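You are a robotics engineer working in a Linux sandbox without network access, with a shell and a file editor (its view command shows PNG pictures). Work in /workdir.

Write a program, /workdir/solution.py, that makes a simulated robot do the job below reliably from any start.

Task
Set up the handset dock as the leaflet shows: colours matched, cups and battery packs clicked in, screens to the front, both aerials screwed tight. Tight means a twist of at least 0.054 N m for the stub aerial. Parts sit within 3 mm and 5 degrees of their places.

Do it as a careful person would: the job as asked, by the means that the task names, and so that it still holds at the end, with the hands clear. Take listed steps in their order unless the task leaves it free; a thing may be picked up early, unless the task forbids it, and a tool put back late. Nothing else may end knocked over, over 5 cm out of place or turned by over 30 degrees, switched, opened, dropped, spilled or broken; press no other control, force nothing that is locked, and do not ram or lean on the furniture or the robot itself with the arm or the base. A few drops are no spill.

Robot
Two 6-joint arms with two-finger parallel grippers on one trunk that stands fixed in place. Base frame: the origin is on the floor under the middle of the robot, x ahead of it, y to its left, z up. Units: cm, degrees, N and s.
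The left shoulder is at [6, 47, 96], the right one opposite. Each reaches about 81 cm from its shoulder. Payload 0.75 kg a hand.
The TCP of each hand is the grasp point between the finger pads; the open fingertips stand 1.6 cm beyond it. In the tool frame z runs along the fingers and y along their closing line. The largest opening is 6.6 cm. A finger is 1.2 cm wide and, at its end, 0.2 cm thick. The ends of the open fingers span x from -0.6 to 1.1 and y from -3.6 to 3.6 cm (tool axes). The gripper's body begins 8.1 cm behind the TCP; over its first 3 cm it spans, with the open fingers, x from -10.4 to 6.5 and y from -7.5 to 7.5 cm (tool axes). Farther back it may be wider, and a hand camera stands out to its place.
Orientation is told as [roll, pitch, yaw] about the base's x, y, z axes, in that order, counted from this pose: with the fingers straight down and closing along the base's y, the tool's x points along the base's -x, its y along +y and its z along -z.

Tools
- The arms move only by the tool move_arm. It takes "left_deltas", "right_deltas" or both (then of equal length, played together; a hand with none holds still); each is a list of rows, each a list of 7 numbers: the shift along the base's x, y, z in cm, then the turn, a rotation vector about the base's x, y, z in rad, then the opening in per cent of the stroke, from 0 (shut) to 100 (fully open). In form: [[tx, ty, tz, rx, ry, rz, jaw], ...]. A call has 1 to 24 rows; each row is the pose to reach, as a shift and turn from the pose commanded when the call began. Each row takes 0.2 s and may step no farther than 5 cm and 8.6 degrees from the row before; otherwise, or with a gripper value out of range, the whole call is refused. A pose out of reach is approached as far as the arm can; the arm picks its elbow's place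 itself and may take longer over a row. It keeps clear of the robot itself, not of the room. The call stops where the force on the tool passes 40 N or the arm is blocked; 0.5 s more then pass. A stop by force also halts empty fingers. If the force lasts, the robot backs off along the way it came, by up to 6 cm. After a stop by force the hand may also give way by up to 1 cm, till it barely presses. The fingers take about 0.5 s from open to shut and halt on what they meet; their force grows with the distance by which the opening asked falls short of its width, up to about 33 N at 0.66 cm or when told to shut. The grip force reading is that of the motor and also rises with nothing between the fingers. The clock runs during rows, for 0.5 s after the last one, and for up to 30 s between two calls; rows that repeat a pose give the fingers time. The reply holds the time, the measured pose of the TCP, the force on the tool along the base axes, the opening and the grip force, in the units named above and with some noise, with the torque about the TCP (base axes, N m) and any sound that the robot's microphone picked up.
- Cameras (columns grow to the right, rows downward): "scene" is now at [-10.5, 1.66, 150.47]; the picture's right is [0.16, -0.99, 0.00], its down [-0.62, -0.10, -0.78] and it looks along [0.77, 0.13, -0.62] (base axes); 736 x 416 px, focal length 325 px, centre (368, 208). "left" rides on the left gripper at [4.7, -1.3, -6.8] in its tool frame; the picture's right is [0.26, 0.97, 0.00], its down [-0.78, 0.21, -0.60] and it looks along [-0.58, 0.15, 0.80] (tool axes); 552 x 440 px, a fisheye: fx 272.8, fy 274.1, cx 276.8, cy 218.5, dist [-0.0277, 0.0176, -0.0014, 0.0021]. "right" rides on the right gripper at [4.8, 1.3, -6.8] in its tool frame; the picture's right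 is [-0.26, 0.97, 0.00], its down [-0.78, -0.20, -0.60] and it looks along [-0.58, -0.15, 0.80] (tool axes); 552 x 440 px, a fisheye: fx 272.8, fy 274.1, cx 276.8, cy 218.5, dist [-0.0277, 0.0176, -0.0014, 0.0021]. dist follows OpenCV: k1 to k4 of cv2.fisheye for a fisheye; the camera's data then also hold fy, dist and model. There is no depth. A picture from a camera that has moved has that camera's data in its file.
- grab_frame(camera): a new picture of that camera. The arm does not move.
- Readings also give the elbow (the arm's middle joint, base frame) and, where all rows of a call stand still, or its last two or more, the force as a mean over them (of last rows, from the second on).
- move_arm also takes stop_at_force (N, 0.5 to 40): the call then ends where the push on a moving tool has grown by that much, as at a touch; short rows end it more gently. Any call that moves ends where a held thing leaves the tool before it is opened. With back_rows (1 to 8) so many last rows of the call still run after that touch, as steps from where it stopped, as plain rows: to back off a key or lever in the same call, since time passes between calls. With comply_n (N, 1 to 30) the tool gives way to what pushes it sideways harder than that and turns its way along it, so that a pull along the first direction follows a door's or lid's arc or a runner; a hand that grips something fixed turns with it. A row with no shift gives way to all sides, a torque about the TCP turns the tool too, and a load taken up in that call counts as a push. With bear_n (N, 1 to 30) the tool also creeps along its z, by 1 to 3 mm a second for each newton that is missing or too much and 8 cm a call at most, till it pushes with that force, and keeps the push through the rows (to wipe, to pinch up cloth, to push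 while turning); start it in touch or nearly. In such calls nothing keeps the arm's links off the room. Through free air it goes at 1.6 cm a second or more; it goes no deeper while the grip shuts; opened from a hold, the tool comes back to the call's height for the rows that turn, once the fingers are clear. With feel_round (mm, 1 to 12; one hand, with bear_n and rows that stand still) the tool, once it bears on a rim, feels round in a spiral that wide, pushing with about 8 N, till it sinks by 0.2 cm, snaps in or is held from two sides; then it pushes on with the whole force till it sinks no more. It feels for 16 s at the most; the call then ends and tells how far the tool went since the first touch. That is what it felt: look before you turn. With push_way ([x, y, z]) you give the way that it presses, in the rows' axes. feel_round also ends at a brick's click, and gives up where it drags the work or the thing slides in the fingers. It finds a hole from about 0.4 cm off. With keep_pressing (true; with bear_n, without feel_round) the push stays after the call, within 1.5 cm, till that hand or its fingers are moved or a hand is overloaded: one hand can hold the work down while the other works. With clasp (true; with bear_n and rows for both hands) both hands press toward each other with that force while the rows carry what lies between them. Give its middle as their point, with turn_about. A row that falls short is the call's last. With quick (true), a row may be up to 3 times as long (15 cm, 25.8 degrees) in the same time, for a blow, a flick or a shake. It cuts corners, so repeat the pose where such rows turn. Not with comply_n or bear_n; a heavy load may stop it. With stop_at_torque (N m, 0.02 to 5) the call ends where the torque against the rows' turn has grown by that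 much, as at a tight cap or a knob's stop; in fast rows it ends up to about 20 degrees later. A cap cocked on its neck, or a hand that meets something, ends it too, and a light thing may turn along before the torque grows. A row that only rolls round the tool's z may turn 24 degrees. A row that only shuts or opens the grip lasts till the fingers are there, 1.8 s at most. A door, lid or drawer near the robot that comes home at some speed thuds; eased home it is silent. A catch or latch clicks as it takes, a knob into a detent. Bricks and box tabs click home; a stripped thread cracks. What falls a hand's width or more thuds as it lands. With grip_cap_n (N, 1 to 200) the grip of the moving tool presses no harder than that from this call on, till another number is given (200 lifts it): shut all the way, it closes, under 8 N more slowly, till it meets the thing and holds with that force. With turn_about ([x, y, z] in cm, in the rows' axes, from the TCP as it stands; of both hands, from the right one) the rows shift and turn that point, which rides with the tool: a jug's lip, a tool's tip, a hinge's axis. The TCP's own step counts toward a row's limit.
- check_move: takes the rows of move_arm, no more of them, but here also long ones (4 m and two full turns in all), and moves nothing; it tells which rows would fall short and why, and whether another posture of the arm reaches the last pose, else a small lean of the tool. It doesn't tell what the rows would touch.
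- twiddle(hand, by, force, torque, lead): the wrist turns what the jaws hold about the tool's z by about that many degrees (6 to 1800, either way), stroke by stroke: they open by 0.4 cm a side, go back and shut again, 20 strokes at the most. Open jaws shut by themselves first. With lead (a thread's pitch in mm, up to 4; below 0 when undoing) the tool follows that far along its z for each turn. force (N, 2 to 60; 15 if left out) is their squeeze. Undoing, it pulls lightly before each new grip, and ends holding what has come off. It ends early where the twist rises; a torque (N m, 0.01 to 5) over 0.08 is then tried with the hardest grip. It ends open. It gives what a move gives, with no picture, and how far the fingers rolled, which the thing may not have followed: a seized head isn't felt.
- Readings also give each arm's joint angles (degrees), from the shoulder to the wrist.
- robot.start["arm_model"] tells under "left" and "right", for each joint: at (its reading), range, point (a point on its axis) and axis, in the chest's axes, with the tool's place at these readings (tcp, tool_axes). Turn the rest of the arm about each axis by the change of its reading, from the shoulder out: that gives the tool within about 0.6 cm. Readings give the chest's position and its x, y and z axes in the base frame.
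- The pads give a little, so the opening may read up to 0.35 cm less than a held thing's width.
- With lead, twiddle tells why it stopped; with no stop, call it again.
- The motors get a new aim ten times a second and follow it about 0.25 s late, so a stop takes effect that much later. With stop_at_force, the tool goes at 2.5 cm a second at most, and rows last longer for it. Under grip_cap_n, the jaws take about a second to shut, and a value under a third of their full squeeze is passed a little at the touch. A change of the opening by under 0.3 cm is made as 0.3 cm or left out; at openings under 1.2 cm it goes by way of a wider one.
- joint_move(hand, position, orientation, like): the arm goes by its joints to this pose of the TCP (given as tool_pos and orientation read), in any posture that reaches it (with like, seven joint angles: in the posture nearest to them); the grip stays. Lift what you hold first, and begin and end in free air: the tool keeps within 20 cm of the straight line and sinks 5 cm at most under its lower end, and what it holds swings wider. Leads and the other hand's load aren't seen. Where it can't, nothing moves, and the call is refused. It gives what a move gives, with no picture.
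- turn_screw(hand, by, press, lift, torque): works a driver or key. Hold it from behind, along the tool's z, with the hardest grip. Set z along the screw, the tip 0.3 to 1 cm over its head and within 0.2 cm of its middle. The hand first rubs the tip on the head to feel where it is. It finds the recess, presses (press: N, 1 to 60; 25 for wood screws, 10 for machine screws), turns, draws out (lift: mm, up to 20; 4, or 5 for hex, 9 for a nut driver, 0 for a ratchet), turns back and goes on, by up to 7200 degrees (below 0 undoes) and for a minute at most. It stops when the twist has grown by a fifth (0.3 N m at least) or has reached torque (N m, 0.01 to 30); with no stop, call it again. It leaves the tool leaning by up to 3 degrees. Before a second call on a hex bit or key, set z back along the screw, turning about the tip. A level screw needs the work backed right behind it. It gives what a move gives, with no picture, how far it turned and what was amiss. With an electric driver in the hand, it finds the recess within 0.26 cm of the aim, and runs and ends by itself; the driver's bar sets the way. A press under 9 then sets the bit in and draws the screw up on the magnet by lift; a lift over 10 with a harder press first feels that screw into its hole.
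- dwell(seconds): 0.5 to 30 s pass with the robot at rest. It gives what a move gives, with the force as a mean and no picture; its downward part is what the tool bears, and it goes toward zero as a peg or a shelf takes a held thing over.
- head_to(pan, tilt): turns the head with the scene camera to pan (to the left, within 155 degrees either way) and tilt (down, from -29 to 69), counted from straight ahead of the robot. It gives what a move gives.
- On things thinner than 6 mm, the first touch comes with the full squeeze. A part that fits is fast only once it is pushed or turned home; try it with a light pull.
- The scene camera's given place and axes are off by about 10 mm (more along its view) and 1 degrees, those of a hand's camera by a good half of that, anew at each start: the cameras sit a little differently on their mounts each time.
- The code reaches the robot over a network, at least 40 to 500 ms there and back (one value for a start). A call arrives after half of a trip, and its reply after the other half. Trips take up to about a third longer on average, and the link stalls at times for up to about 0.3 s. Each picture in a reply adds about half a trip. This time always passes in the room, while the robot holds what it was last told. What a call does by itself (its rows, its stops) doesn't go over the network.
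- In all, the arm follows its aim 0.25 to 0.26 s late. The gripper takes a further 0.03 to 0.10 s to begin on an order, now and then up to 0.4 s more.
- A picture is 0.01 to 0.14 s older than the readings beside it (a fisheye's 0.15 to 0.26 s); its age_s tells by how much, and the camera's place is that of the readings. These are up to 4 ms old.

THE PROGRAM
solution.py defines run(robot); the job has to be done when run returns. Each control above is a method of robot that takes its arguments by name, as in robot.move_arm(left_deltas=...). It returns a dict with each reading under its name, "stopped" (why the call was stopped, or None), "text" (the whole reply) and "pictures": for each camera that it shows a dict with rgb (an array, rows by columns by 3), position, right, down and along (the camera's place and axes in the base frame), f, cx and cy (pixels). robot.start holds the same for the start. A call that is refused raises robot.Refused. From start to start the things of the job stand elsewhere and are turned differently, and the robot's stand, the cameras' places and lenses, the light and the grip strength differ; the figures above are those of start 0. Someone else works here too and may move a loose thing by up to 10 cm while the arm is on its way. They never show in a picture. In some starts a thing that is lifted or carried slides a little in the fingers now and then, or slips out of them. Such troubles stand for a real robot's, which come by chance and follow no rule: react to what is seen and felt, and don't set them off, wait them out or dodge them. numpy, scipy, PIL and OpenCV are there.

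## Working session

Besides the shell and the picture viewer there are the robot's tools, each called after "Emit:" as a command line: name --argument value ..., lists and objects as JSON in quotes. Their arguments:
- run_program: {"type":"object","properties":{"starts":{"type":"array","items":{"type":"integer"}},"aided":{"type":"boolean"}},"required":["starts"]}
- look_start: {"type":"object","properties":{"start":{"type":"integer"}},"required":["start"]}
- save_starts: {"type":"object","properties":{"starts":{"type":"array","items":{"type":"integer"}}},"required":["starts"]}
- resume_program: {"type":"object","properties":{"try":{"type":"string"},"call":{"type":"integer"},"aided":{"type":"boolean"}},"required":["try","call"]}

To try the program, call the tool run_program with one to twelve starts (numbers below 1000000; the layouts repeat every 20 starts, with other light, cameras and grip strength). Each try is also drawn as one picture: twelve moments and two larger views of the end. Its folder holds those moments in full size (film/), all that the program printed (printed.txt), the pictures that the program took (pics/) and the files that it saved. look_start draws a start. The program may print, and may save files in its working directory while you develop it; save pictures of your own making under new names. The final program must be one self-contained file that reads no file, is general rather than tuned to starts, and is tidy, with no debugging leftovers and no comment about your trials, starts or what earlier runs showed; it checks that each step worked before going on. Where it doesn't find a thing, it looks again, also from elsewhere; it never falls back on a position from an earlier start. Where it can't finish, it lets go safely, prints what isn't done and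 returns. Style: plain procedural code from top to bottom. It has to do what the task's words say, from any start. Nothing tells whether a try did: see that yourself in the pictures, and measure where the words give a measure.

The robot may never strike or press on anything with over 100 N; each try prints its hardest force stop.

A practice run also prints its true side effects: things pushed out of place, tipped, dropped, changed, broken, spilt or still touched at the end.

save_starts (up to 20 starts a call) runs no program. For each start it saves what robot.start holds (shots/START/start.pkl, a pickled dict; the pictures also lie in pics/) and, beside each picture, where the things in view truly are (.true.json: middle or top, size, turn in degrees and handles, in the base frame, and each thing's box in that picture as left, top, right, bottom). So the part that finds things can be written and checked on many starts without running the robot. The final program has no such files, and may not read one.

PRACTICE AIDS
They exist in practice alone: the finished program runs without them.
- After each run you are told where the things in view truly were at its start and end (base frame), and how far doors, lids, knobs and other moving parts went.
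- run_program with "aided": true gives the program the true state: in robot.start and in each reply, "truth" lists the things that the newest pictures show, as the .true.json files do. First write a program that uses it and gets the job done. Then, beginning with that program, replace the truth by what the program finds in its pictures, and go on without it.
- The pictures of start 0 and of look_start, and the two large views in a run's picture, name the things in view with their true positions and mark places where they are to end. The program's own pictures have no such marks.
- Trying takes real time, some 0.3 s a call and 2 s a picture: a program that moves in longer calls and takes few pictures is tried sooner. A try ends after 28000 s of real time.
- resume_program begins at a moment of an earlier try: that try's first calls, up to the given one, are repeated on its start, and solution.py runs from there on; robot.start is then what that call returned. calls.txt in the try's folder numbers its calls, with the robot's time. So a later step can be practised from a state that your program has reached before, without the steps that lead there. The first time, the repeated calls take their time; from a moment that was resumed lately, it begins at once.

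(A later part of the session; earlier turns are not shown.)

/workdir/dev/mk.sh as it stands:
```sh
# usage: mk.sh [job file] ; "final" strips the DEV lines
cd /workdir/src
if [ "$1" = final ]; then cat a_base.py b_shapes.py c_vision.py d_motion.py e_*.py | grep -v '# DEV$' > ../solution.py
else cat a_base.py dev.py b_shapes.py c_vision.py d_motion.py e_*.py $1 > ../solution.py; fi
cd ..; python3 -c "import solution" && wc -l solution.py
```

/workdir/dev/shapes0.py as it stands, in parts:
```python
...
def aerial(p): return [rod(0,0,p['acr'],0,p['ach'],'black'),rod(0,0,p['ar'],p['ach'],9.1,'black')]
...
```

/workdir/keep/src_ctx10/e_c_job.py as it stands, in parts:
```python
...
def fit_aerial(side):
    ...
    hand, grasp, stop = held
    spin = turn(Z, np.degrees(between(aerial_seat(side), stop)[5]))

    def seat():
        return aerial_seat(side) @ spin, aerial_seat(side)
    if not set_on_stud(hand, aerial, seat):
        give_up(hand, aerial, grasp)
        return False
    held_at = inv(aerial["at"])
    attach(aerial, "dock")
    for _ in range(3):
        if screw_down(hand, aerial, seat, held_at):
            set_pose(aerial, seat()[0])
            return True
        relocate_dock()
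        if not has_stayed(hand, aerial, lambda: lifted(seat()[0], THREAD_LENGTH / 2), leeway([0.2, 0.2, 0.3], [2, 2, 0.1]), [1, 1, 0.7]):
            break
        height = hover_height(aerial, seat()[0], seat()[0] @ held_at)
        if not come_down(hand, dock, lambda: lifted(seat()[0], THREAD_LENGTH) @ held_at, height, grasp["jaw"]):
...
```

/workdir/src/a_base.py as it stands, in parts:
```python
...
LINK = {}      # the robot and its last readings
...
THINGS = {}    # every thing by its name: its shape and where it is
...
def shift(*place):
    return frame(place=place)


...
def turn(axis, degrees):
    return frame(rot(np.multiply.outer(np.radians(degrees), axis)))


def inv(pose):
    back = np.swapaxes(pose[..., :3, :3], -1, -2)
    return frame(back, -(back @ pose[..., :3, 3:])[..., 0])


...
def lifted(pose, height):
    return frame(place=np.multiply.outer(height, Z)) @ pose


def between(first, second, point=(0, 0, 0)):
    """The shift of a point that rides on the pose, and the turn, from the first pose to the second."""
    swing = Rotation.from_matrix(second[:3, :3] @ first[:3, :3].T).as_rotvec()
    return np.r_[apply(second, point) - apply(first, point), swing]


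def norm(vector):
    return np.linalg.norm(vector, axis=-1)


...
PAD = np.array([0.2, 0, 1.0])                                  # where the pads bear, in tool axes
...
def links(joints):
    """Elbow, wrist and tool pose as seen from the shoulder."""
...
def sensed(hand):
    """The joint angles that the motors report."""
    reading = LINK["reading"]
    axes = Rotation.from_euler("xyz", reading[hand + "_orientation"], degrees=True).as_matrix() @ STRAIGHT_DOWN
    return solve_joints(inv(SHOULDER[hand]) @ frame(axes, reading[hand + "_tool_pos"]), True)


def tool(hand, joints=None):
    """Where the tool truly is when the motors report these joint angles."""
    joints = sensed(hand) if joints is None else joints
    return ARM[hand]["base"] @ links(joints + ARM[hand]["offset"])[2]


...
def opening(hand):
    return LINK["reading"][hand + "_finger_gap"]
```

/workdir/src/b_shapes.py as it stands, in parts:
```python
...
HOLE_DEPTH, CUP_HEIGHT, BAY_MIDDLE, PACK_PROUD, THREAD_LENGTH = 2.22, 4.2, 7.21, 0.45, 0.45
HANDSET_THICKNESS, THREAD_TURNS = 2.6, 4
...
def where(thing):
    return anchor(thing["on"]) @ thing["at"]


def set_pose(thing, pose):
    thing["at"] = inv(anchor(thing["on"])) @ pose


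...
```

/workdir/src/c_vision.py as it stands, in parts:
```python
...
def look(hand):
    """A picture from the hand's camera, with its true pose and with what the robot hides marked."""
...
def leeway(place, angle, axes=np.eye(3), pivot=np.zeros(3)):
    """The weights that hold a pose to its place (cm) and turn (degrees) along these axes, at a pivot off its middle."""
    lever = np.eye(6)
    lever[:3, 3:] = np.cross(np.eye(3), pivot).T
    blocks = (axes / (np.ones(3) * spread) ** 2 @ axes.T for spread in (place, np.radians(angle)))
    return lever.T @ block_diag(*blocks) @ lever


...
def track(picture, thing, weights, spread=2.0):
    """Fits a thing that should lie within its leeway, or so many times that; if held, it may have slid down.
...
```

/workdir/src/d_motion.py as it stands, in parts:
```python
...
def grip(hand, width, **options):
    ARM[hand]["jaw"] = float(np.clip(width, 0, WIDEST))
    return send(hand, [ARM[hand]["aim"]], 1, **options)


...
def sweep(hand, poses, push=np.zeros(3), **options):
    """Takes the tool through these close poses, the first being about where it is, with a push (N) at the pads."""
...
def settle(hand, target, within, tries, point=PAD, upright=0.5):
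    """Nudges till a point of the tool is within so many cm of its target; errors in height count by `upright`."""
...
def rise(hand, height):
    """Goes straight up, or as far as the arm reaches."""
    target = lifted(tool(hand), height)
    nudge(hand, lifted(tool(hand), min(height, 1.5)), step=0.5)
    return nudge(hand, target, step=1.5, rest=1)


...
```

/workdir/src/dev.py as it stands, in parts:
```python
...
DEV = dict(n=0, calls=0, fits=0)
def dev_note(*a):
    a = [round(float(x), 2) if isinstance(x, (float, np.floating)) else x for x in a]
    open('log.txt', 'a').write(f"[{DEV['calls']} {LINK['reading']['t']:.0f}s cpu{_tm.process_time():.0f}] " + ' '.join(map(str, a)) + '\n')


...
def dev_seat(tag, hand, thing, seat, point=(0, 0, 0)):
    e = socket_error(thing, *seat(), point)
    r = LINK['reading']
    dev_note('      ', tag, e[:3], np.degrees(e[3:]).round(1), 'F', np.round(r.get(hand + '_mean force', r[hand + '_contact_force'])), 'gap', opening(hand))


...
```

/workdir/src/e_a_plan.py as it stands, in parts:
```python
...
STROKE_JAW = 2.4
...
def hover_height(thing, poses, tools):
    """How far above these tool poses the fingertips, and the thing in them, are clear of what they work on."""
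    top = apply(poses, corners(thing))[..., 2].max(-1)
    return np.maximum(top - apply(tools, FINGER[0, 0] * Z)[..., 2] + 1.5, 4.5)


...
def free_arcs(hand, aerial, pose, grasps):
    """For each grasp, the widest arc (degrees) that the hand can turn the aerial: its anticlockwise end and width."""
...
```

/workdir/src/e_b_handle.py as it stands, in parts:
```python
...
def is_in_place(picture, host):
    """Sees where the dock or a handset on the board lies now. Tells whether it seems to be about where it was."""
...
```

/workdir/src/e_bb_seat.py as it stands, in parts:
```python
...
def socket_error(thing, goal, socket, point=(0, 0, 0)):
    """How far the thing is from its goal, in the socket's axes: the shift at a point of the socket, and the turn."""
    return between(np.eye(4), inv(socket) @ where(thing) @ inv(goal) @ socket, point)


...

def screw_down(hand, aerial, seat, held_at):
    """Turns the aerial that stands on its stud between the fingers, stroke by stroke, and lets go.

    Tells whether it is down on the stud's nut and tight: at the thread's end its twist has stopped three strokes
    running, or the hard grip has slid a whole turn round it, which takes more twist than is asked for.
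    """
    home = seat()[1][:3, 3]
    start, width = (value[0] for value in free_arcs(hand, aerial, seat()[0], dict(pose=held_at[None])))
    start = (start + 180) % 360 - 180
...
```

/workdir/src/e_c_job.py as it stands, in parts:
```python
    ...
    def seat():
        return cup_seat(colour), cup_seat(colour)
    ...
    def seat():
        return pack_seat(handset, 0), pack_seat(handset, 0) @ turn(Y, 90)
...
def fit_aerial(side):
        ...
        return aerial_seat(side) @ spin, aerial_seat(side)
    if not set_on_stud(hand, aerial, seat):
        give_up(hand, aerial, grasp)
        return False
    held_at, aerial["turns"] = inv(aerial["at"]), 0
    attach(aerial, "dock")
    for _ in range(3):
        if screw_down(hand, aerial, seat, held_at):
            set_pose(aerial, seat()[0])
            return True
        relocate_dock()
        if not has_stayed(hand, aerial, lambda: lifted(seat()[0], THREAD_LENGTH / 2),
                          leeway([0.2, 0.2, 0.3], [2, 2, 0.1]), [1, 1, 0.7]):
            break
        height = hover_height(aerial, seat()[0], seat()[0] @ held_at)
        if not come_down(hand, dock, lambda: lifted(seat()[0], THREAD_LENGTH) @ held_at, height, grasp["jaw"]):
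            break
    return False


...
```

```bash
cd /workdir; grep -n "THREAD_\|CLICKED_THICK" src/b_shapes.py; grep -n '"turns"\|turns=' src/*.py; grep -n "grip_cap_n" src/*.py; cat src/e_b_handle.py
```

```text
12:HOLE_DEPTH, CUP_HEIGHT, BAY_MIDDLE, PACK_PROUD, THREAD_LENGTH = 2.22, 4.2, 7.21, 0.45, 0.45
13:HANDSET_THICKNESS, THREAD_TURNS = 2.6, 4
14:CLICKED_THICKNESS = 3.47     # the most that the grip reads across a handset whose pack is in
src/e_bb_seat.py:177:    stops, misses, is_tight, most_turns = 0, 0, False, max(aerial["turns"], THREAD_TURNS) + 1.5
src/e_bb_seat.py:178:    while not is_tight and misses < 2 and aerial["turns"] < most_turns:
src/e_bb_seat.py:184:        aerial["turns"] += 0 if misses else max(before - angle(), 20) / 360
src/e_bb_seat.py:185:        dev_note("stroke", before, angle(), 360 * aerial["turns"], stops, LINK["reading"][hand + "_moment"], opening(hand), drift, LINK["reading"][hand + "_finger_force"])  # DEV
src/e_bb_seat.py:189:        set_pose(aerial, lifted(seat()[0], THREAD_LENGTH * max(1 - aerial["turns"] / THREAD_TURNS, 0)))
src/e_bb_seat.py:192:        is_tight = is_down and aerial["turns"] > THREAD_TURNS + (0.1 if stops >= 3 else 1.1)
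src/e_c_job.py:203:    held_at, aerial["turns"] = inv(aerial["at"]), 0
src/e_b_handle.py:106:            grip(hand, 0, grip_cap_n=200)
src/e_bb_seat.py:179:        grip(hand, 0, grip_cap_n=28)
src/e_c_job.py:137:            grip(hand, 0, grip_cap_n=10)
src/e_c_job.py:138:            grip(hand, 0, grip_cap_n=200)


# ---------------------------------------------------------------- handling parts

SEARCH_LOW, SEARCH_HIGH = np.array([-22, -50]), np.array([25, 55])     # where on the table lost things are sought


def forget(thing):
    if is_placed(thing):
        thing["last_seen"] = where(thing)
    thing.update(on=None, at=None)
    dev_note("FORGET", thing["name"])  # DEV


def look_for(thing, near):
    """Looks about a place from side after side till it is clear how the thing lies. If found, returns the pictures."""
    pictures, margin = [], 0
    for _ in range(4):
        if margin < 0.25:
            pictures += look_at(np.r_[near, 2], HANDS, (22, 32), pictures)
            low, high = np.clip([near - 14, near + 14], SEARCH_LOW, SEARCH_HIGH) + [[0], [1]]
            margin = search(thing, pictures, low, high, len(pictures) > 2) if len(pictures) > 1 else 0
            near = centre(thing)[:2] if margin else near
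    dev_note("FOUND", thing["name"], near, margin, margin and centre(thing), margin and where(thing)[2, :3])  # DEV
    thing["is_doubtful"] = margin < 0.25
    return pictures if margin else []


def sightings(thing):
    """Looks over the whole table. Returns the places at which the thing's colour shows, those on the board first."""
    pictures, places = [], []
    for x, y in grid([-12, 8], [-36, -18, 0, 18, 36]):
        pictures += look_at(np.array([x, y, 2.0]), HANDS, (26, 36), pictures[-1:])
    images = [evidence(picture, thing) for picture in pictures]
    for low, high in ((BOARD_LOW, BOARD_HIGH), (SEARCH_LOW, SEARCH_HIGH)):
        for pose, merit in rough_guesses(thing, pictures, images, low, high)[:3]:
            place = apply(pose, thing["middle"])[:2]
            if merit > 0.03 and all(norm(place - other) > 8 for other in places):
                places.append(place)
    return places


def find(thing):
    """Looks for a thing where it was last, then all over the table, and sees whether a loose pack is still in it."""
    forget(thing)
    last_places = [] if thing["last_seen"] is None else [apply(thing["last_seen"], thing["middle"])[:2]]
    for attempt in range(3):
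        for place in sightings(thing) if attempt else last_places:
            pictures = look_for(thing, place)
            for pack in [pack for pack in riders(thing) if pictures and not is_clicked(pack)]:
                before = pack["at"]
                fit(pictures, pack, leeway(0.2, 2), 4)
                pack["at"] = before
                if centre(pack)[2] < ground_height(centre(pack)) or (pack["shown"] > 40 and not is_confirmed(pack)):
                    forget(pack)
            if pictures:
                return True
    return False


def holds(hand, thing):
    return thing["on"] == hand and opening(hand) > min(0.8 * thing["half"].min(), 0.3)


def is_in_place(picture, host):
    """Sees where the dock or a handset on the board lies now. Tells whether it seems to be about where it was."""
    if host is THINGS["dock"]:
        return track(picture, host, DOCK_LEEWAY) or not is_refuted(host)
    if track(picture, host, SLIDING) is False:
        forget(host)
    return is_placed(host)


def inspect(hand, thing, host=None):
    """Sees how the thing lies in the fingers, and where its host lies. Tells whether both are about as expected."""
    if not holds(hand, thing):
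        return False
    picture = look(hand)
    if track(picture, thing, leeway([0.25, 0.08, 0.25], [1.5, 4, 1.5], tool(hand)[:3, :3]), 3.5) is False:
        return False
    return host is None or is_in_place(picture, host)


def pick(hand, thing, grasp):
    """Takes the thing with this grasp and lifts it. Tells whether the hand then holds it."""
    planned = where(thing) @ grasp["pose"]
    height = hover_height(thing, where(thing), planned)
    park(other_hand(hand))
    if not travel(hand, joints_for(hand, lifted(planned, height)), grasp["jaw"]):
        return False
    for is_down in (False, True):
        if track(look(hand), thing, rest_leeway(thing, where(thing)), 1 if is_down else 3) is False:
            thing["failed"].append(grasp["pose"])
            forget(thing)
            break
        target = min(where(thing) @ spins_of(thing) @ grasp["pose"], key=lambda pose: norm(between(planned, pose)[3:]))
        error = between(planned, target, PAD)
        if norm(error[:3]) > (0.6 if is_down else 1.0) or norm(error[3:]) > 0.2:
            break
        planned = target
        if not is_down and not descend(hand, lifted(target, 0.1), 0.2):
            thing["failed"].append(grasp["pose"])
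            break
        if is_down:
            settle(hand, target, 0.13, 5, upright=0.7)
            grip(hand, 0, grip_cap_n=200)
            if abs(opening(hand) + 0.1 - grasp["width"]) > 0.35:
                thing["failed"].append(grasp["pose"])
                grip(hand, grasp["jaw"])
                break
            error, across = between(target, tool(hand), PAD), tool(hand)[:3, 1]
            error = np.r_[across * (error[:3] @ across), error[3:] - across * (error[3:] @ across)]
            attach(thing, hand, moved(target @ inv(grasp["pose"]), error, apply(target, PAD)))
            ARM[hand]["down"] = -tool(hand)[2, :3] * [1, 0, 1]
            rise(hand, height)
            return True
    dev_note("NOPICK", thing["name"], opening(hand))  # DEV
    rise(hand, planned[2, 3] + height - tool(hand)[2, 3])
    return False


def drag_clear(thing):
    """Draws a thing that lies too close to others for a grasp a little into the open, under the shut fingertips."""
    pose, above = where(thing), centre(thing) + 20 * Z
    surface = above[2] - cast(present_scene(), above, -Z[None])["depth"][0]
    top = np.r_[above[:2], max(surface, apply(pose, corners(thing))[:, 2].max() - 1)]
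    if top[2] > ground_height(top) + 5 or thing_room(thing, pose[None], 5)[0] >= 1:
        return False
    steps = apply(turn(Z, np.arange(0, 360, 30)), 4 * X)
    space = sum(thing_room(thing, frame(place=share * steps) @ pose, 5) for share in (0.3, 1))
    space += ground_height(top + 1.6 * steps) >= 0
    step = shift(*steps[space.argmax()])
    lean, heading, spin = grid([0, 20], np.arange(0, 360, 45), np.arange(0, 360, 30)).T
    tips = shift(*top) @ turn(Z, heading) @ turn(Y, lean) @ turn(Z, spin) @ frame(STRAIGHT_DOWN)
    tools = tips @ shift(-PAD[0], 0, -FINGER[0, 0])
    shut, heights = np.zeros(len(tools)), np.full(len(tools), 4.5)
    costs = np.array([sum(rate(hand, thing, some, shut, heights) for some in (tools, step @ tools)) for hand in HANDS])
    if not np.isfinite(costs.min()):
        return False
    side, k = np.unravel_index(costs.argmin(), costs.shape)
    hand, target = HANDS[side], tools[k]
    dev_note("DRAG", thing["name"], hand, top, step[:3, 3], costs.min(), lean[k])  # DEV
    park(other_hand(hand))
    if travel(hand, joints_for(hand, lifted(target, 4.5)), 0) and descend(hand, target, 0.25):
        for pose in (target, step @ target):
            nudge(hand, pose, -4 * Z, step=0.4)
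            dev_note("     dragged", between(pose, tool(hand)), LINK["reading"][hand + "_contact_force"])  # DEV
    rise(hand, 4.5)
    forget(thing)
    return True


def come_down(hand, host, target, height, jaw):
    """Brings the open hand from so far above down to target(), which goes with the host. Tells whether it did."""
    park(other_hand(hand))
    if not travel(hand, joints_for(hand, lifted(target(), height)), jaw):
        return False
    if not is_in_place(look(hand), host) or not descend(hand, target(), 0.25):
        return False
    settle(hand, target(), 0.2, 4)
    return True


def carry(hand, thing, pose):
    """Brings the held thing over this pose. Tells whether it got there with it."""
    target = pose @ inv(thing["at"])
    height = hover_height(thing, pose, target)
    for share in (1, 1, 0.85, 0.7):
        joints = joints_for(hand, lifted(target, share * height))
        if holds(hand, thing) and np.isfinite(strain(joints, 20)) and travel(hand, joints):
            return holds(hand, thing)
    return False


def let_go(hand, thing, jaw, onto=None):
    """Eases the hand, opens it and draws it up."""
    nudge(hand, tool(hand), push=np.zeros(3))
    height = hover_height(thing, where(thing), tool(hand))
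    attach(thing, onto)
    grip(hand, jaw)
    rise(hand, height)


def put_down(hand, thing, pose, jaw):
    """Sets the held thing, which hangs over this pose, down in it."""
    target = pose @ inv(thing["at"])
    descend(hand, lifted(target, 0.3), 0.25)
    settle(hand, lifted(target, 0.4), 0.2, 3, apply(inv(target), apply(pose, thing["middle"]) * [1, 1, 0]))
    for depth in (0, 0.15, 0.4, 0.7):
        before = tool(hand)[2, 3] - target[2, 3]
        nudge(hand, lifted(target, -depth), push=np.zeros(3))
        dev_part("down", hand, thing, pose)  # DEV
        after = tool(hand)[2, 3] - target[2, 3]
        if after < -0.1 or (depth > 0 and before - 0.03 < after < 0.3):
            break
    was_held = holds(hand, thing)
    let_go(hand, thing, jaw)
    set_pose(thing, shift(*(centre(thing) - apply(pose, thing["middle"])) * [1, 1, 0]) @ pose)
    if not was_held or thing["is_doubtful"]:
        forget(thing)


def set_aside(hand, thing, jaw):
    """Frees the hand: sets the thing down on the board if it is still held, and else notes that it is lost."""
    dev_note("ASIDE", thing["name"], opening(hand))  # DEV
    poses, costs = free_stations(thing)
    for fall in (0, 0.5, 1, 1.5):
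        if holds(hand, thing) and len(poses):
            rated, spun = rate_grasps(hand, thing, lifted(poses, fall),
                                      dict(pose=inv(thing["at"])[None], jaw=np.array([jaw])))
            total = costs + rated[:, 0] + 0.2 * norm((spun[:, 0] - where(thing))[:, :3, :3].reshape(-1, 9))
            if np.isfinite(total).any() and carry(hand, thing, spun[total.argmin(), 0]):
                inspect(hand, thing)
                put_down(hand, thing, spun[total.argmin(), 0], jaw)
                if fall:
                    forget(thing)
                return
    forget(thing)
    grip(hand, WIDEST)


def give_up(hand, thing, grasp):
    """Sets the thing aside, so that it can be taken in another way, and makes sure of the dock's place."""
    thing["failed"].append(grasp["pose"])
    set_aside(hand, thing, grasp["jaw"])
    relocate_dock()


def has_stayed(hand, thing, seat, weights, within):
    """Looks, from elsewhere too if need be, whether the thing that was let go is within so many cm of its seat."""
    host, pictures, seen = THINGS[thing["on"]], [look(hand)], None
    for attempt in range(3):
        if attempt:
            pictures += look_at(centre(thing), [hand], (15, 24), pictures)
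        set_pose(thing, seat())
        track(pictures[-1], host, DOCK_LEEWAY if host["name"] == "dock" else SLIDING)
        if track(pictures[-1], thing, weights):
            seen = where(thing)
            dev_part("LEFT", hand, thing, seat())  # DEV
            if (np.abs(apply(inv(seat()) @ seen, corners(thing)) - corners(thing)) < within).all():
                set_pose(thing, seat())
                return True
    if seen is None:
        forget(thing)
    else:
        attach(thing, None, seen)
    return False


def fetch(thing, goal_of, host=None):
    """Brings a loose thing over its goal in the host. Returns the hand that holds it, grasp and goal; or None."""
    for _ in range(12):
        if not all(other is None or is_placed(other) or find(other) for other in (thing, host)) or goal_of() is None:
            return None
        move = plan(thing, goal_of())
        if move is None:
            if drag_clear(thing):
                continue
            return None
        hand, grasp, start, stop, is_goal = move
        set_pose(thing, start)
        if not pick(hand, thing, grasp):
            continue
        if not carry(hand, thing, stop) or not inspect(hand, thing, host if is_goal else None):
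            give_up(hand, thing, grasp)
        elif is_goal:
            return hand, grasp, stop
        else:
            put_down(hand, thing, stop, grasp["jaw"])
    return None
```

```bash
cd /workdir; python3 - <<'EOF'
p='src/e_bb_seat.py'
s=open(p).read()
i=s.index('def screw_down(')
s=s[:i]+'''def twist(hand):
    """The torque (N m) about the upright line through the pads, as the motors reckon it."""
    lever = links(sensed(hand))[2][:3, :3] @ PAD / 100
    return LINK["reading"][hand + "_moment"][2] - np.cross(lever, LINK["reading"][hand + "_contact_force"])[2]


def tightness(aerial):
    """How much more twist the last strokes past the thread's end took than those before it; 0 if they are too few."""
    free = [torque for turns, torque in aerial["strokes"] if turns < THREAD_TURNS - 0.02]
    past = [torque for turns, torque in aerial["strokes"] if turns > THREAD_TURNS + 0.05]
    return np.mean(past[-5:]) - np.mean(free[-4:]) if len(past) >= 3 else 0


def screw_down(hand, aerial, seat, held_at):
    """Turns the aerial that stands on its stud between the fingers, stroke by stroke, and lets go.

    Tells whether it is down on the stud's nut and tight: its twist is well over what is asked for, or the hardest
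    grip has slid a whole turn round it, which takes more than that.
    """
    home = seat()[1][:3, 3]
    start, width = (value[0] for value in free_arcs(hand, aerial, seat()[0], dict(pose=held_at[None])))
    start = (start + 180) % 360 - 180
    dev_note("arc", start, width)  # DEV

    def angle():
        return np.degrees(between(seat()[0] @ held_at, tool(hand))[5])

    def arc(last, pace=7):
        turns = turn(Z, np.linspace(angle(), last, 2 + int(abs(last - angle()) / pace)))
        return lifted(seat()[0], THREAD_LENGTH) @ turns @ held_at

    # A leaning hand tends to drag the dock along: it goes slowly and, till the last turn, bears against the drift.
    slowly = 2.2 / max(norm(held_at[:2, 2]), 0.32)
    misses, is_tight, most_turns = 0, False, max(aerial["turns"], THREAD_TURNS) + 1.5
    while not is_tight and misses < 2 and aerial["turns"] < most_turns:
        is_loose = aerial["turns"] < THREAD_TURNS - 1
        grip(hand, 0, grip_cap_n=28)
        if not is_loose:
            grip(hand, 0, grip_cap_n=200)
        before, drift = angle(), np.clip(seat()[1][:3, 3] - home, -1, 1) * [0.5, 0.5, 0] * is_loose
        sweep(hand, shift(*-drift) @ arc(start - width, slowly), -1.5 * Z)
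        misses = misses + 1 if opening(hand) < 0.8 or before - angle() < 5 else 0
        if not misses:
            aerial["turns"] += (before - angle()) / 360
            aerial["strokes"].append((aerial["turns"], twist(hand)))
        dev_note("stroke", before, angle(), 360 * aerial["turns"], 0, twist(hand), tightness(aerial), opening(hand), drift, LINK["reading"][hand + "_finger_force"])  # DEV
        grip(hand, STROKE_JAW)
        picture = dict(look(hand), pinned=True)
        misses += 2 * (not is_in_place(picture, THINGS["dock"]))
        set_pose(aerial, lifted(seat()[0], THREAD_LENGTH * max(1 - aerial["turns"] / THREAD_TURNS, 0)))
        track(picture, aerial, leeway([0.1, 0.1, 0.3], [2, 2, 0.1]))
        is_down = socket_error(aerial, *seat())[2] < 0.25 and not misses
        is_tight = is_down and (tightness(aerial) > 1.5 * TIGHT or aerial["turns"] > THREAD_TURNS + 1.1)
        dev_seat("free", hand, aerial, seat)  # DEV
        if not is_tight and misses < 2:
            sweep(hand, arc(start), rest=1)
            settle(hand, arc(start)[-1], 0.2, 2)
    rise(hand, hover_height(aerial, where(aerial), tool(hand)))
    return is_tight
'''
open(p,'w').write(s)
p='src/e_c_job.py'
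s=open(p).read()
old='''    held_at, aerial["turns"] = inv(aerial["at"]), 0
'''
new='''    held_at = inv(aerial["at"])
    aerial.update(turns=0, strokes=[])
'''
assert old in s; s=s.replace(old,new)
old='''            set_pose(aerial, seat()[0])
            return True
'''
new='''            set_pose(aerial, seat()[0])
            print(f"The {side} aerial took a twist of about {tightness(aerial):.2f} N m.")
            return True
'''
assert old in s; s=s.replace(old,new)
open(p,'w').write(s)
p='src/b_shapes.py'
s=open(p).read()
old='''CLICKED_THICKNESS = 3.47     # the most that the grip reads across a handset whose pack is in
'''
new=old+'''TIGHT = 0.054                # the twist (N m) that an aerial must have taken
'''
assert old in s; s=s.replace(old,new)
open(p,'w').write(s)
EOF
sh dev/mk.sh final; python3 dev/lint.py | grep -v "shadows\|unused local"; sh dev/mk.sh
```

```text
2187 solution.py
unused globals ['run']
default never used socket_error point
long [120, 120, 120, 120, 120, 120, 120, 120, 120, 120, 120, 119] 0 0
[]
2346 solution.py
```

Emit:
run_program --starts '[141,144,134,153,167,123]' --aided true

```text
start 141: the program ran to its end; ended at 1556 s after 934 calls; force stops 0; side effects: none; picture: runs/032_start141/film.png
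truly, at the start (base frame, cm): blue handset middle [49.0, 21.5, 76.9], turned -88.0 degrees; blue stylus middle [36.2, -44.9, 81.0], turned -90.0 degrees; green handset middle [49.0, 30.0, 76.9], turned -92.0 degrees; green stylus middle [36.2, -33.9, 81.0], turned -90.0 degrees; yellow handset middle [49.0, 13.0, 76.9], turned -89.0 degrees; yellow stylus middle [36.2, -39.4, 81.0], turned -90.0 degrees; blue cup middle [53.0, -44.0, 77.7], turned -86.0 degrees; battery pack middle [34.5, 16.0, 76.5], turned -93.0 degrees; green cup middle [53.0, -33.5, 77.7], turned -93.0 degrees; battery pack middle [34.5, 8.0, 76.5], turned -88.0 degrees; yellow cup middle [44.5, -39.5, 77.7], turned -88.0 degrees; battery pack middle [34.5, 0.0, 76.5], turned -86.0 degrees; stub aerial middle [43.5, -31.5, 80.2], turned -90.0 degrees; stub aerial middle [43.5, -47.5, 80.2], turned -90.0 degrees; charging dock middle [46.5, -9.0, 77.6], turned -90.0 degrees; dock board middle [43.0, -9.0, 76.4], turned -90.0 degrees
truly, at the end (base frame, cm): blue handset middle [45.1, 2.2, 85.1], turned 93.0 degrees; blue stylus middle [41.7, -3.0, 81.3], turned 13.0 degrees; green handset middle [45.7, -7.8, 85.1], turned 93.0 degrees; green stylus middle [42.6, -12.8, 81.3], turned -30.0 degrees; yellow handset middle [46.2, -17.8, 85.1], turned 93.0 degrees; yellow stylus middle [43.1, -23.2, 81.3], turned -25.0 degrees; blue cup middle [45.1, 2.2, 79.9], turned -87.0 degrees; battery pack middle [46.9, -7.7, 85.8], turned 93.0 degrees; green cup middle [45.6, -7.8, 79.9], turned -87.0 degrees; battery pack middle [46.4, 2.3, 85.8], turned 93.0 degrees; yellow cup middle [46.2, -17.7, 79.9], turned -87.0 degrees; battery pack middle [47.5, -17.7, 85.8], turned 93.0 degrees; stub aerial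 middle [49.2, 6.3, 83.4], turned -79.0 degrees; stub aerial middle [50.9, -23.3, 83.4], turned -22.0 degrees; teal t-shirt middle [37.1, -68.6, 78.7], its own corners (two of the hem, then the upper outer ends) [[37.0, -76.6, 75.2], [35.9, -69.2, 75.1], [46.4, -63.7, 75.1], [28.8, -74.0, 75.1]], the middle of its top edge [38.4, -60.2, 75.5], 19% lying open; washcloth middle [58.0, -64.8, 77.2], its own corners [[56.9, -69.6, 75.3], [64.1, -60.8, 75.3], [54.6, -62.7, 78.9], [48.7, -71.8, 75.3]], 28% lying open
truly, parts that move: left drawer of the table slides from 0 (shut) to 310 (open) mm: 0 at the start, 0 to 0 on the way, 0 at the end; right drawer of the table slides from 0 (shut) to 310 (open) mm: 0 at the start, 0 to 0 on the way, 0 at the end
The left aerial took a twist of about 0.14 N m.
The right aerial took a twist of about 0.11 N m.
The dock is set up.

start 144: the program ran to its end; ended at 1752 s after 878 calls; force stops 0; side effects: none; picture: runs/032_start144/film.png
truly, at the start (base frame, cm): blue handset middle [44.0, 31.5, 76.9], turned -88.0 degrees; blue stylus middle [31.2, -34.9, 81.0], turned -90.0 degrees; green handset middle [44.0, 40.0, 76.9], turned -92.0 degrees; green stylus middle [31.2, -23.9, 81.0], turned -90.0 degrees; yellow handset middle [44.0, 23.0, 76.9], turned -89.0 degrees; yellow stylus middle [31.2, -29.4, 81.0], turned -90.0 degrees; blue cup middle [48.0, -34.0, 77.7], turned -86.0 degrees; battery pack middle [29.6, 27.8, 76.5], turned -114.0 degrees; green cup middle [48.0, -23.5, 77.7], turned -93.0 degrees; battery pack middle [29.5, 18.0, 76.5], turned -88.0 degrees; yellow cup middle [39.5, -29.5, 77.7], turned -88.0 degrees; battery pack middle [29.5, 10.0, 76.5], turned -86.0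 degrees; stub aerial middle [38.5, -21.5, 80.2], turned -90.0 degrees; stub aerial middle [38.5, -37.5, 80.2], turned -90.0 degrees; charging dock middle [41.5, 1.0, 77.6], turned -90.0 degrees; dock board middle [38.0, 1.0, 76.4], turned -90.0 degrees
truly, at the end (base frame, cm): blue handset middle [41.0, 12.0, 85.1], turned 91.0 degrees; blue stylus middle [37.6, 7.3, 81.3], turned 12.0 degrees; green handset middle [41.2, 2.0, 85.1], turned 91.0 degrees; green stylus middle [37.9, -3.1, 81.3], turned -78.0 degrees; yellow handset middle [41.4, -7.9, 85.1], turned 92.0 degrees; yellow stylus middle [38.2, -12.7, 81.3], turned -10.0 degrees; blue cup middle [40.9, 12.1, 79.9], turned -88.0 degrees; battery pack middle [42.5, 2.1, 85.8], turned 91.0 degrees; green cup middle [41.1, 2.1, 79.9], turned -89.0 degrees; battery pack middle [42.3, 12.1, 85.8], turned 91.0 degrees; yellow cup middle [41.4, -7.9, 79.9], turned -88.0 degrees; battery pack middle [42.7, -7.9, 85.8], turned 92.0 degrees; stub aerial middle [45.2, 16.0, 83.4], turned -175.0 degrees; stub aerial middle [45.9, -13.6, 83.4], turned -12.0 degrees; teal t-shirt middle [32.1, -58.6, 78.7], its own corners (two of the hem, then the upper outer ends) [[32.0, -66.6, 75.2], [31.0, -59.2, 75.1], [41.4, -53.7, 75.1], [23.8, -64.0, 75.1]], the middle of its top edge [33.4, -50.2, 75.5], 19% lying open; washcloth middle [53.0, -54.8, 77.2], its own corners [[51.9, -59.6, 75.3], [59.1, -50.8, 75.3], [49.6, -52.7, 78.9], [43.7, -61.8, 75.3]], 28% lying open
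The left aerial took a twist of about 0.18 N m.
The right aerial took a twist of about 0.17 N m.
The dock is set up.

start 134: the program ran to its end; ended at 1940 s after 1146 calls; force stops 0; side effects: none; picture: runs/032_start134/film.png
truly, at the start (base frame, cm): blue handset middle [59.0, 26.5, 76.9], turned -88.0 degrees; blue stylus middle [46.2, -39.9, 81.0], turned -90.0 degrees; green handset middle [59.0, 35.0, 76.9], turned -92.0 degrees; green stylus middle [46.2, -28.9, 81.0], turned -90.0 degrees; yellow handset middle [59.0, 18.0, 76.9], turned -89.0 degrees; yellow stylus middle [46.2, -34.4, 81.0], turned -90.0 degrees; blue cup middle [63.2, -40.8, 77.7], turned 136.0 degrees; battery pack middle [44.5, 21.0, 76.5], turned -93.0 degrees; green cup middle [63.0, -28.5, 77.7], turned -93.0 degrees; battery pack middle [44.5, 13.0, 76.5], turned -88.0 degrees; yellow cup middle [54.5, -34.5, 77.7], turned -88.0 degrees; battery pack middle [44.5, 5.0, 76.5], turned -86.0 degrees; stub aerial middle [53.5, -26.5, 80.2], turned -90.0 degrees; stub aerial middle [53.5, -42.5, 80.2], turned -90.0 degrees; dock board middle [53.0, -4.0, 76.4], turned -90.0 degrees; right drawer of the table middle [54.8, -34.0, 65.5], slid to 0.0 (shut 0.0, open 31.0)
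truly, at the end (base frame, cm): blue handset middle [55.8, 6.9, 85.1], turned 92.0 degrees; blue stylus middle [52.5, 2.1, 81.3], turned -32.0 degrees; green handset middle [56.1, -3.0, 85.1], turned 92.0 degrees; green stylus middle [52.6, -8.1, 81.3], turned -44.0 degrees; yellow handset middle [56.4, -13.0, 85.1], turned 92.0 degrees; yellow stylus middle [53.2, -18.1, 81.3], turned -55.0 degrees; blue cup middle [55.7, 7.0, 79.9], turned -88.0 degrees; battery pack middle [57.4, -2.9, 85.8], turned 91.0 degrees; green cup middle [56.0, -3.0, 79.9], turned -88.0 degrees; battery pack middle [57.1, 7.0, 85.8], turned 92.0 degrees; yellow cup middle [56.3, -13.0, 79.9], turned -88.0 degrees; battery pack middle [57.7, -13.0, 85.8], turned 92.0 degrees; stub aerial middle [60.0, 10.9, 83.4], turned -118.0 degrees; stub aerial middle [60.9, -18.7, 83.4], turned -91.0 degrees; teal t-shirt middle [47.1, -63.6, 78.7], its own corners (two of the hem, then the upper outer ends) [[47.0, -71.6, 75.2], [45.9, -64.2, 75.1], [56.4, -58.7, 75.1], [38.8, -69.0, 75.1]], the middle of its top edge [48.4, -55.3, 75.5], 19% lying open
truly, parts that move: right drawer of the table slides from 0 (shut) to 310 (open) mm: 0 at the start, 0 to 0 on the way, 0 at the end; left drawer of the table slides from 0 (shut) to 310 (open) mm: 0 at the start, 0 to 0 on the way, 0 at the end; brown mailer left front ear turns from 90 (shut) to 0 (open) degrees: -0 at the start, -0 to -0 on the way, -0 at the end
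The left aerial took a twist of about 0.14 N m.
The right aerial took a twist of about 0.07 N m.
The dock is set up.

start 153: the program ran to its end; ended at 1675 s after 947 calls; force stops 0; side effects: none; picture: runs/032_start153/film.png
truly, at the start (base frame, cm): blue handset middle [49.0, 26.5, 76.9], turned -88.0 degrees; blue stylus middle [36.2, -39.9, 81.0], turned -90.0 degrees; green handset middle [49.0, 35.0, 76.9], turned -92.0 degrees; green stylus middle [36.2, -28.9, 81.0], turned -90.0 degrees; yellow handset middle [49.0, 18.0, 76.9], turned -89.0 degrees; yellow stylus middle [36.2, -34.4, 81.0], turned -90.0 degrees; blue cup middle [53.0, -39.0, 77.7], turned -86.0 degrees; battery pack middle [34.5, 21.0, 76.5], turned -93.0 degrees; green cup middle [53.0, -28.5, 77.7], turned -93.0 degrees; battery pack middle [34.5, 13.0, 76.5], turned -88.0 degrees; yellow cup middle [45.8, -34.3, 77.7], turned -112.0 degrees; battery pack middle [34.5, 5.0, 76.5], turned -86.0 degrees; stub aerial middle [43.5, -26.5, 80.2], turned -90.0 degrees; stub aerial middle [43.5, -42.5, 80.2], turned -90.0 degrees; charging dock middle [46.5, -4.0, 77.6], turned -90.0 degrees; dock board middle [43.0, -4.0, 76.4], turned -90.0 degrees
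truly, at the end (base frame, cm): blue handset middle [44.8, 7.1, 85.1], turned 93.0 degrees; blue stylus middle [41.3, 1.8, 81.3], turned 7.0 degrees; green handset middle [45.4, -2.8, 85.1], turned 94.0 degrees; green stylus middle [42.1, -8.0, 81.3], turned -80.0 degrees; yellow handset middle [46.1, -12.8, 85.1], turned 94.0 degrees; yellow stylus middle [42.6, -17.8, 81.3], turned 28.0 degrees; blue cup middle [44.8, 7.2, 79.9], turned -86.0 degrees; battery pack middle [46.7, -2.7, 85.8], turned 94.0 degrees; green cup middle [45.4, -2.8, 79.9], turned -86.0 degrees; battery pack middle [46.1, 7.2, 85.8], turned 93.0 degrees; yellow cup middle [46.0, -12.8, 79.9], turned -86.0 degrees; battery pack middle [47.4, -12.7, 85.8], turned 94.0 degrees; stub aerial middle [49.0, 11.2, 83.4], turned -108.0 degrees; stub aerial middle [50.8, -18.3, 83.4], turned 6.0 degrees; teal t-shirt middle [37.1, -63.6, 78.7], its own corners (two of the hem, then the upper outer ends) [[37.0, -71.6, 75.2], [35.9, -64.2, 75.1], [46.4, -58.7, 75.1], [28.8, -69.0, 75.1]], the middle of its top edge [38.4, -55.2, 75.5], 19% lying open; washcloth middle [58.0, -59.8, 77.2], its own corners [[56.9, -64.6, 75.3], [64.1, -55.8, 75.3], [54.6, -57.7, 78.9], [48.7, -66.8, 75.3]], 28% lying open
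truly, parts that move: left drawer of the table slides from 0 (shut) to 310 (open) mm: 0 at the start, 0 to 0 on the way, 0 at the end; right drawer of the table slides from 0 (shut) to 310 (open) mm: 0 at the start, 0 to 0 on the way, 0 at the end
The left aerial took a twist of about 0.12 N m.
The right aerial took a twist of about 0.08 N m.
The dock is set up.

start 167: the program ran to its end; ended at 2115 s after 1174 calls; force stops 0; side effects: none; picture: runs/032_start167/film.png
truly, at the start (base frame, cm): blue handset middle [59.0, 31.5, 76.9], turned -88.0 degrees; blue stylus middle [46.2, -34.9, 81.0], turned -90.0 degrees; green handset middle [60.9, 39.2, 76.9], turned -83.0 degrees; green stylus middle [46.2, -23.9, 81.0], turned -90.0 degrees; yellow handset middle [59.0, 23.0, 76.9], turned -89.0 degrees; yellow stylus middle [46.2, -29.4, 81.0], turned -90.0 degrees; blue cup middle [62.0, -32.2, 77.7], turned -72.0 degrees; battery pack middle [43.6, 24.2, 76.5], turned 89.0 degrees; green cup middle [63.0, -23.5, 77.7], turned -93.0 degrees; battery pack middle [44.5, 18.0, 76.5], turned -88.0 degrees; yellow cup middle [54.5, -29.5, 77.7], turned -88.0 degrees; battery pack middle [44.5, 10.0, 76.5], turned -86.0 degrees; stub aerial middle [53.5, -21.5, 80.2], turned -90.0 degrees; stub aerial middle [53.5, -37.5, 80.2], turned -90.0 degrees; dock board middle [53.0, 1.0, 76.4], turned -90.0 degrees; charging dock middle [56.5, 1.0, 77.6], turned -90.0 degrees
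truly, at the end (base frame, cm): blue handset middle [55.5, 12.0, 85.1], turned 92.0 degrees; blue stylus middle [52.3, 7.2, 81.3], turned -122.0 degrees; green handset middle [55.8, 2.0, 85.1], turned 92.0 degrees; green stylus middle [52.4, -3.1, 81.3], turned -49.0 degrees; yellow handset middle [56.2, -7.9, 85.1], turned 92.0 degrees; yellow stylus middle [53.0, -13.3, 81.3], turned -6.0 degrees; blue cup middle [55.5, 12.0, 79.9], turned -88.0 degrees; battery pack middle [57.1, 2.1, 85.8], turned 92.0 degrees; green cup middle [55.8, 2.1, 79.9], turned -88.0 degrees; battery pack middle [56.8, 12.0, 85.8], turned 92.0 degrees; yellow cup middle [56.1, -8.0, 79.9], turned -88.0 degrees; battery pack middle [57.5, -7.9, 85.8], turned 92.0 degrees; stub aerial middle [59.7, 16.0, 83.4], turned -91.0 degrees; stub aerial middle [60.7, -13.6, 83.4], turned -66.0 degrees; teal t-shirt middle [47.1, -58.6, 78.7], its own corners (two of the hem, then the upper outer ends) [[47.0, -66.6, 75.2], [46.0, -59.2, 75.1], [56.4, -53.7, 75.1], [38.8, -64.0, 75.1]], the middle of its top edge [48.4, -50.3, 75.5], 19% lying open
truly, parts that move: left drawer of the table slides from 0 (shut) to 310 (open) mm: 0 at the start, 0 to 0 on the way, 0 at the end; right drawer of the table slides from 0 (shut) to 310 (open) mm: 0 at the start, 0 to 0 on the way, 0 at the end; brown mailer left front ear turns from 90 (shut) to 0 (open) degrees: -0 at the start, -0 to -0 on the way, -0 at the end
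The left aerial took a twist of about 0.08 N m.
The right aerial took a twist of about 0.11 N m.
The dock is set up.

start 123: the program ran to its end; ended at 1824 s after 899 calls; force stops 0; side effects: none; picture: runs/032_start123/film.png
truly, at the start (base frame, cm): blue handset middle [44.0, 26.5, 76.9], turned -88.0 degrees; blue stylus middle [31.2, -39.9, 81.0], turned -90.0 degrees; green handset middle [44.0, 35.0, 76.9], turned -92.0 degrees; green stylus middle [31.2, -28.9, 81.0], turned -90.0 degrees; yellow handset middle [44.0, 18.0, 76.9], turned -89.0 degrees; yellow stylus middle [31.2, -34.4, 81.0], turned -90.0 degrees; blue cup middle [48.0, -39.0, 77.7], turned -86.0 degrees; battery pack middle [29.5, 21.0, 76.5], turned -93.0 degrees; green cup middle [48.0, -28.5, 77.7], turned -93.0 degrees; battery pack middle [29.5, 13.0, 76.5], turned -88.0 degrees; yellow cup middle [39.5, -34.5, 77.7], turned -88.0 degrees; battery pack middle [30.7, 4.8, 76.5], turned 32.0 degrees; stub aerial middle [38.5, -26.5, 80.2], turned -90.0 degrees; stub aerial middle [38.5, -42.5, 80.2], turned -90.0 degrees; charging dock middle [41.5, -4.0, 77.6], turned -90.0 degrees; dock board middle [38.0, -4.0, 76.4], turned -90.0 degrees
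truly, at the end (base frame, cm): blue handset middle [41.5, 7.1, 85.1], turned 90.0 degrees; blue stylus middle [38.3, 2.4, 81.3], turned 124.0 degrees; green handset middle [41.5, -2.9, 85.1], turned 90.0 degrees; green stylus middle [37.9, -7.9, 81.3], turned -34.0 degrees; yellow handset middle [41.6, -12.9, 85.1], turned 90.0 degrees; yellow stylus middle [38.2, -17.6, 81.3], turned -11.0 degrees; blue cup middle [41.6, 7.1, 79.9], turned -90.0 degrees; battery pack middle [42.8, -2.9, 85.8], turned 90.0 degrees; green cup middle [41.6, -2.9, 79.9], turned -90.0 degrees; yellow cup middle [41.5, -12.9, 79.9], turned -90.0 degrees; battery pack middle [42.9, -12.9, 85.8], turned 90.0 degrees; stub aerial middle [46.0, 10.9, 83.4], turned -146.0 degrees; stub aerial middle [45.9, -18.7, 83.4], turned -16.0 degrees; teal t-shirt middle [32.1, -63.6, 78.7], its own corners (two of the hem, then the upper outer ends) [[32.0, -71.6, 75.2], [30.9, -64.2, 75.1], [41.4, -58.7, 75.1], [23.8, -69.0, 75.1]], the middle of its top edge [33.4, -55.2, 75.5], 19% lying open; washcloth middle [53.0, -59.8, 77.2], its own corners [[51.9, -64.6, 75.3], [59.1, -55.8, 75.3], [49.6, -57.7, 78.9], [43.7, -66.8, 75.3]], 28% lying open
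The left aerial took a twist of about 0.13 N m.
The right aerial took a twist of about 0.14 N m.
The dock is set up.
```

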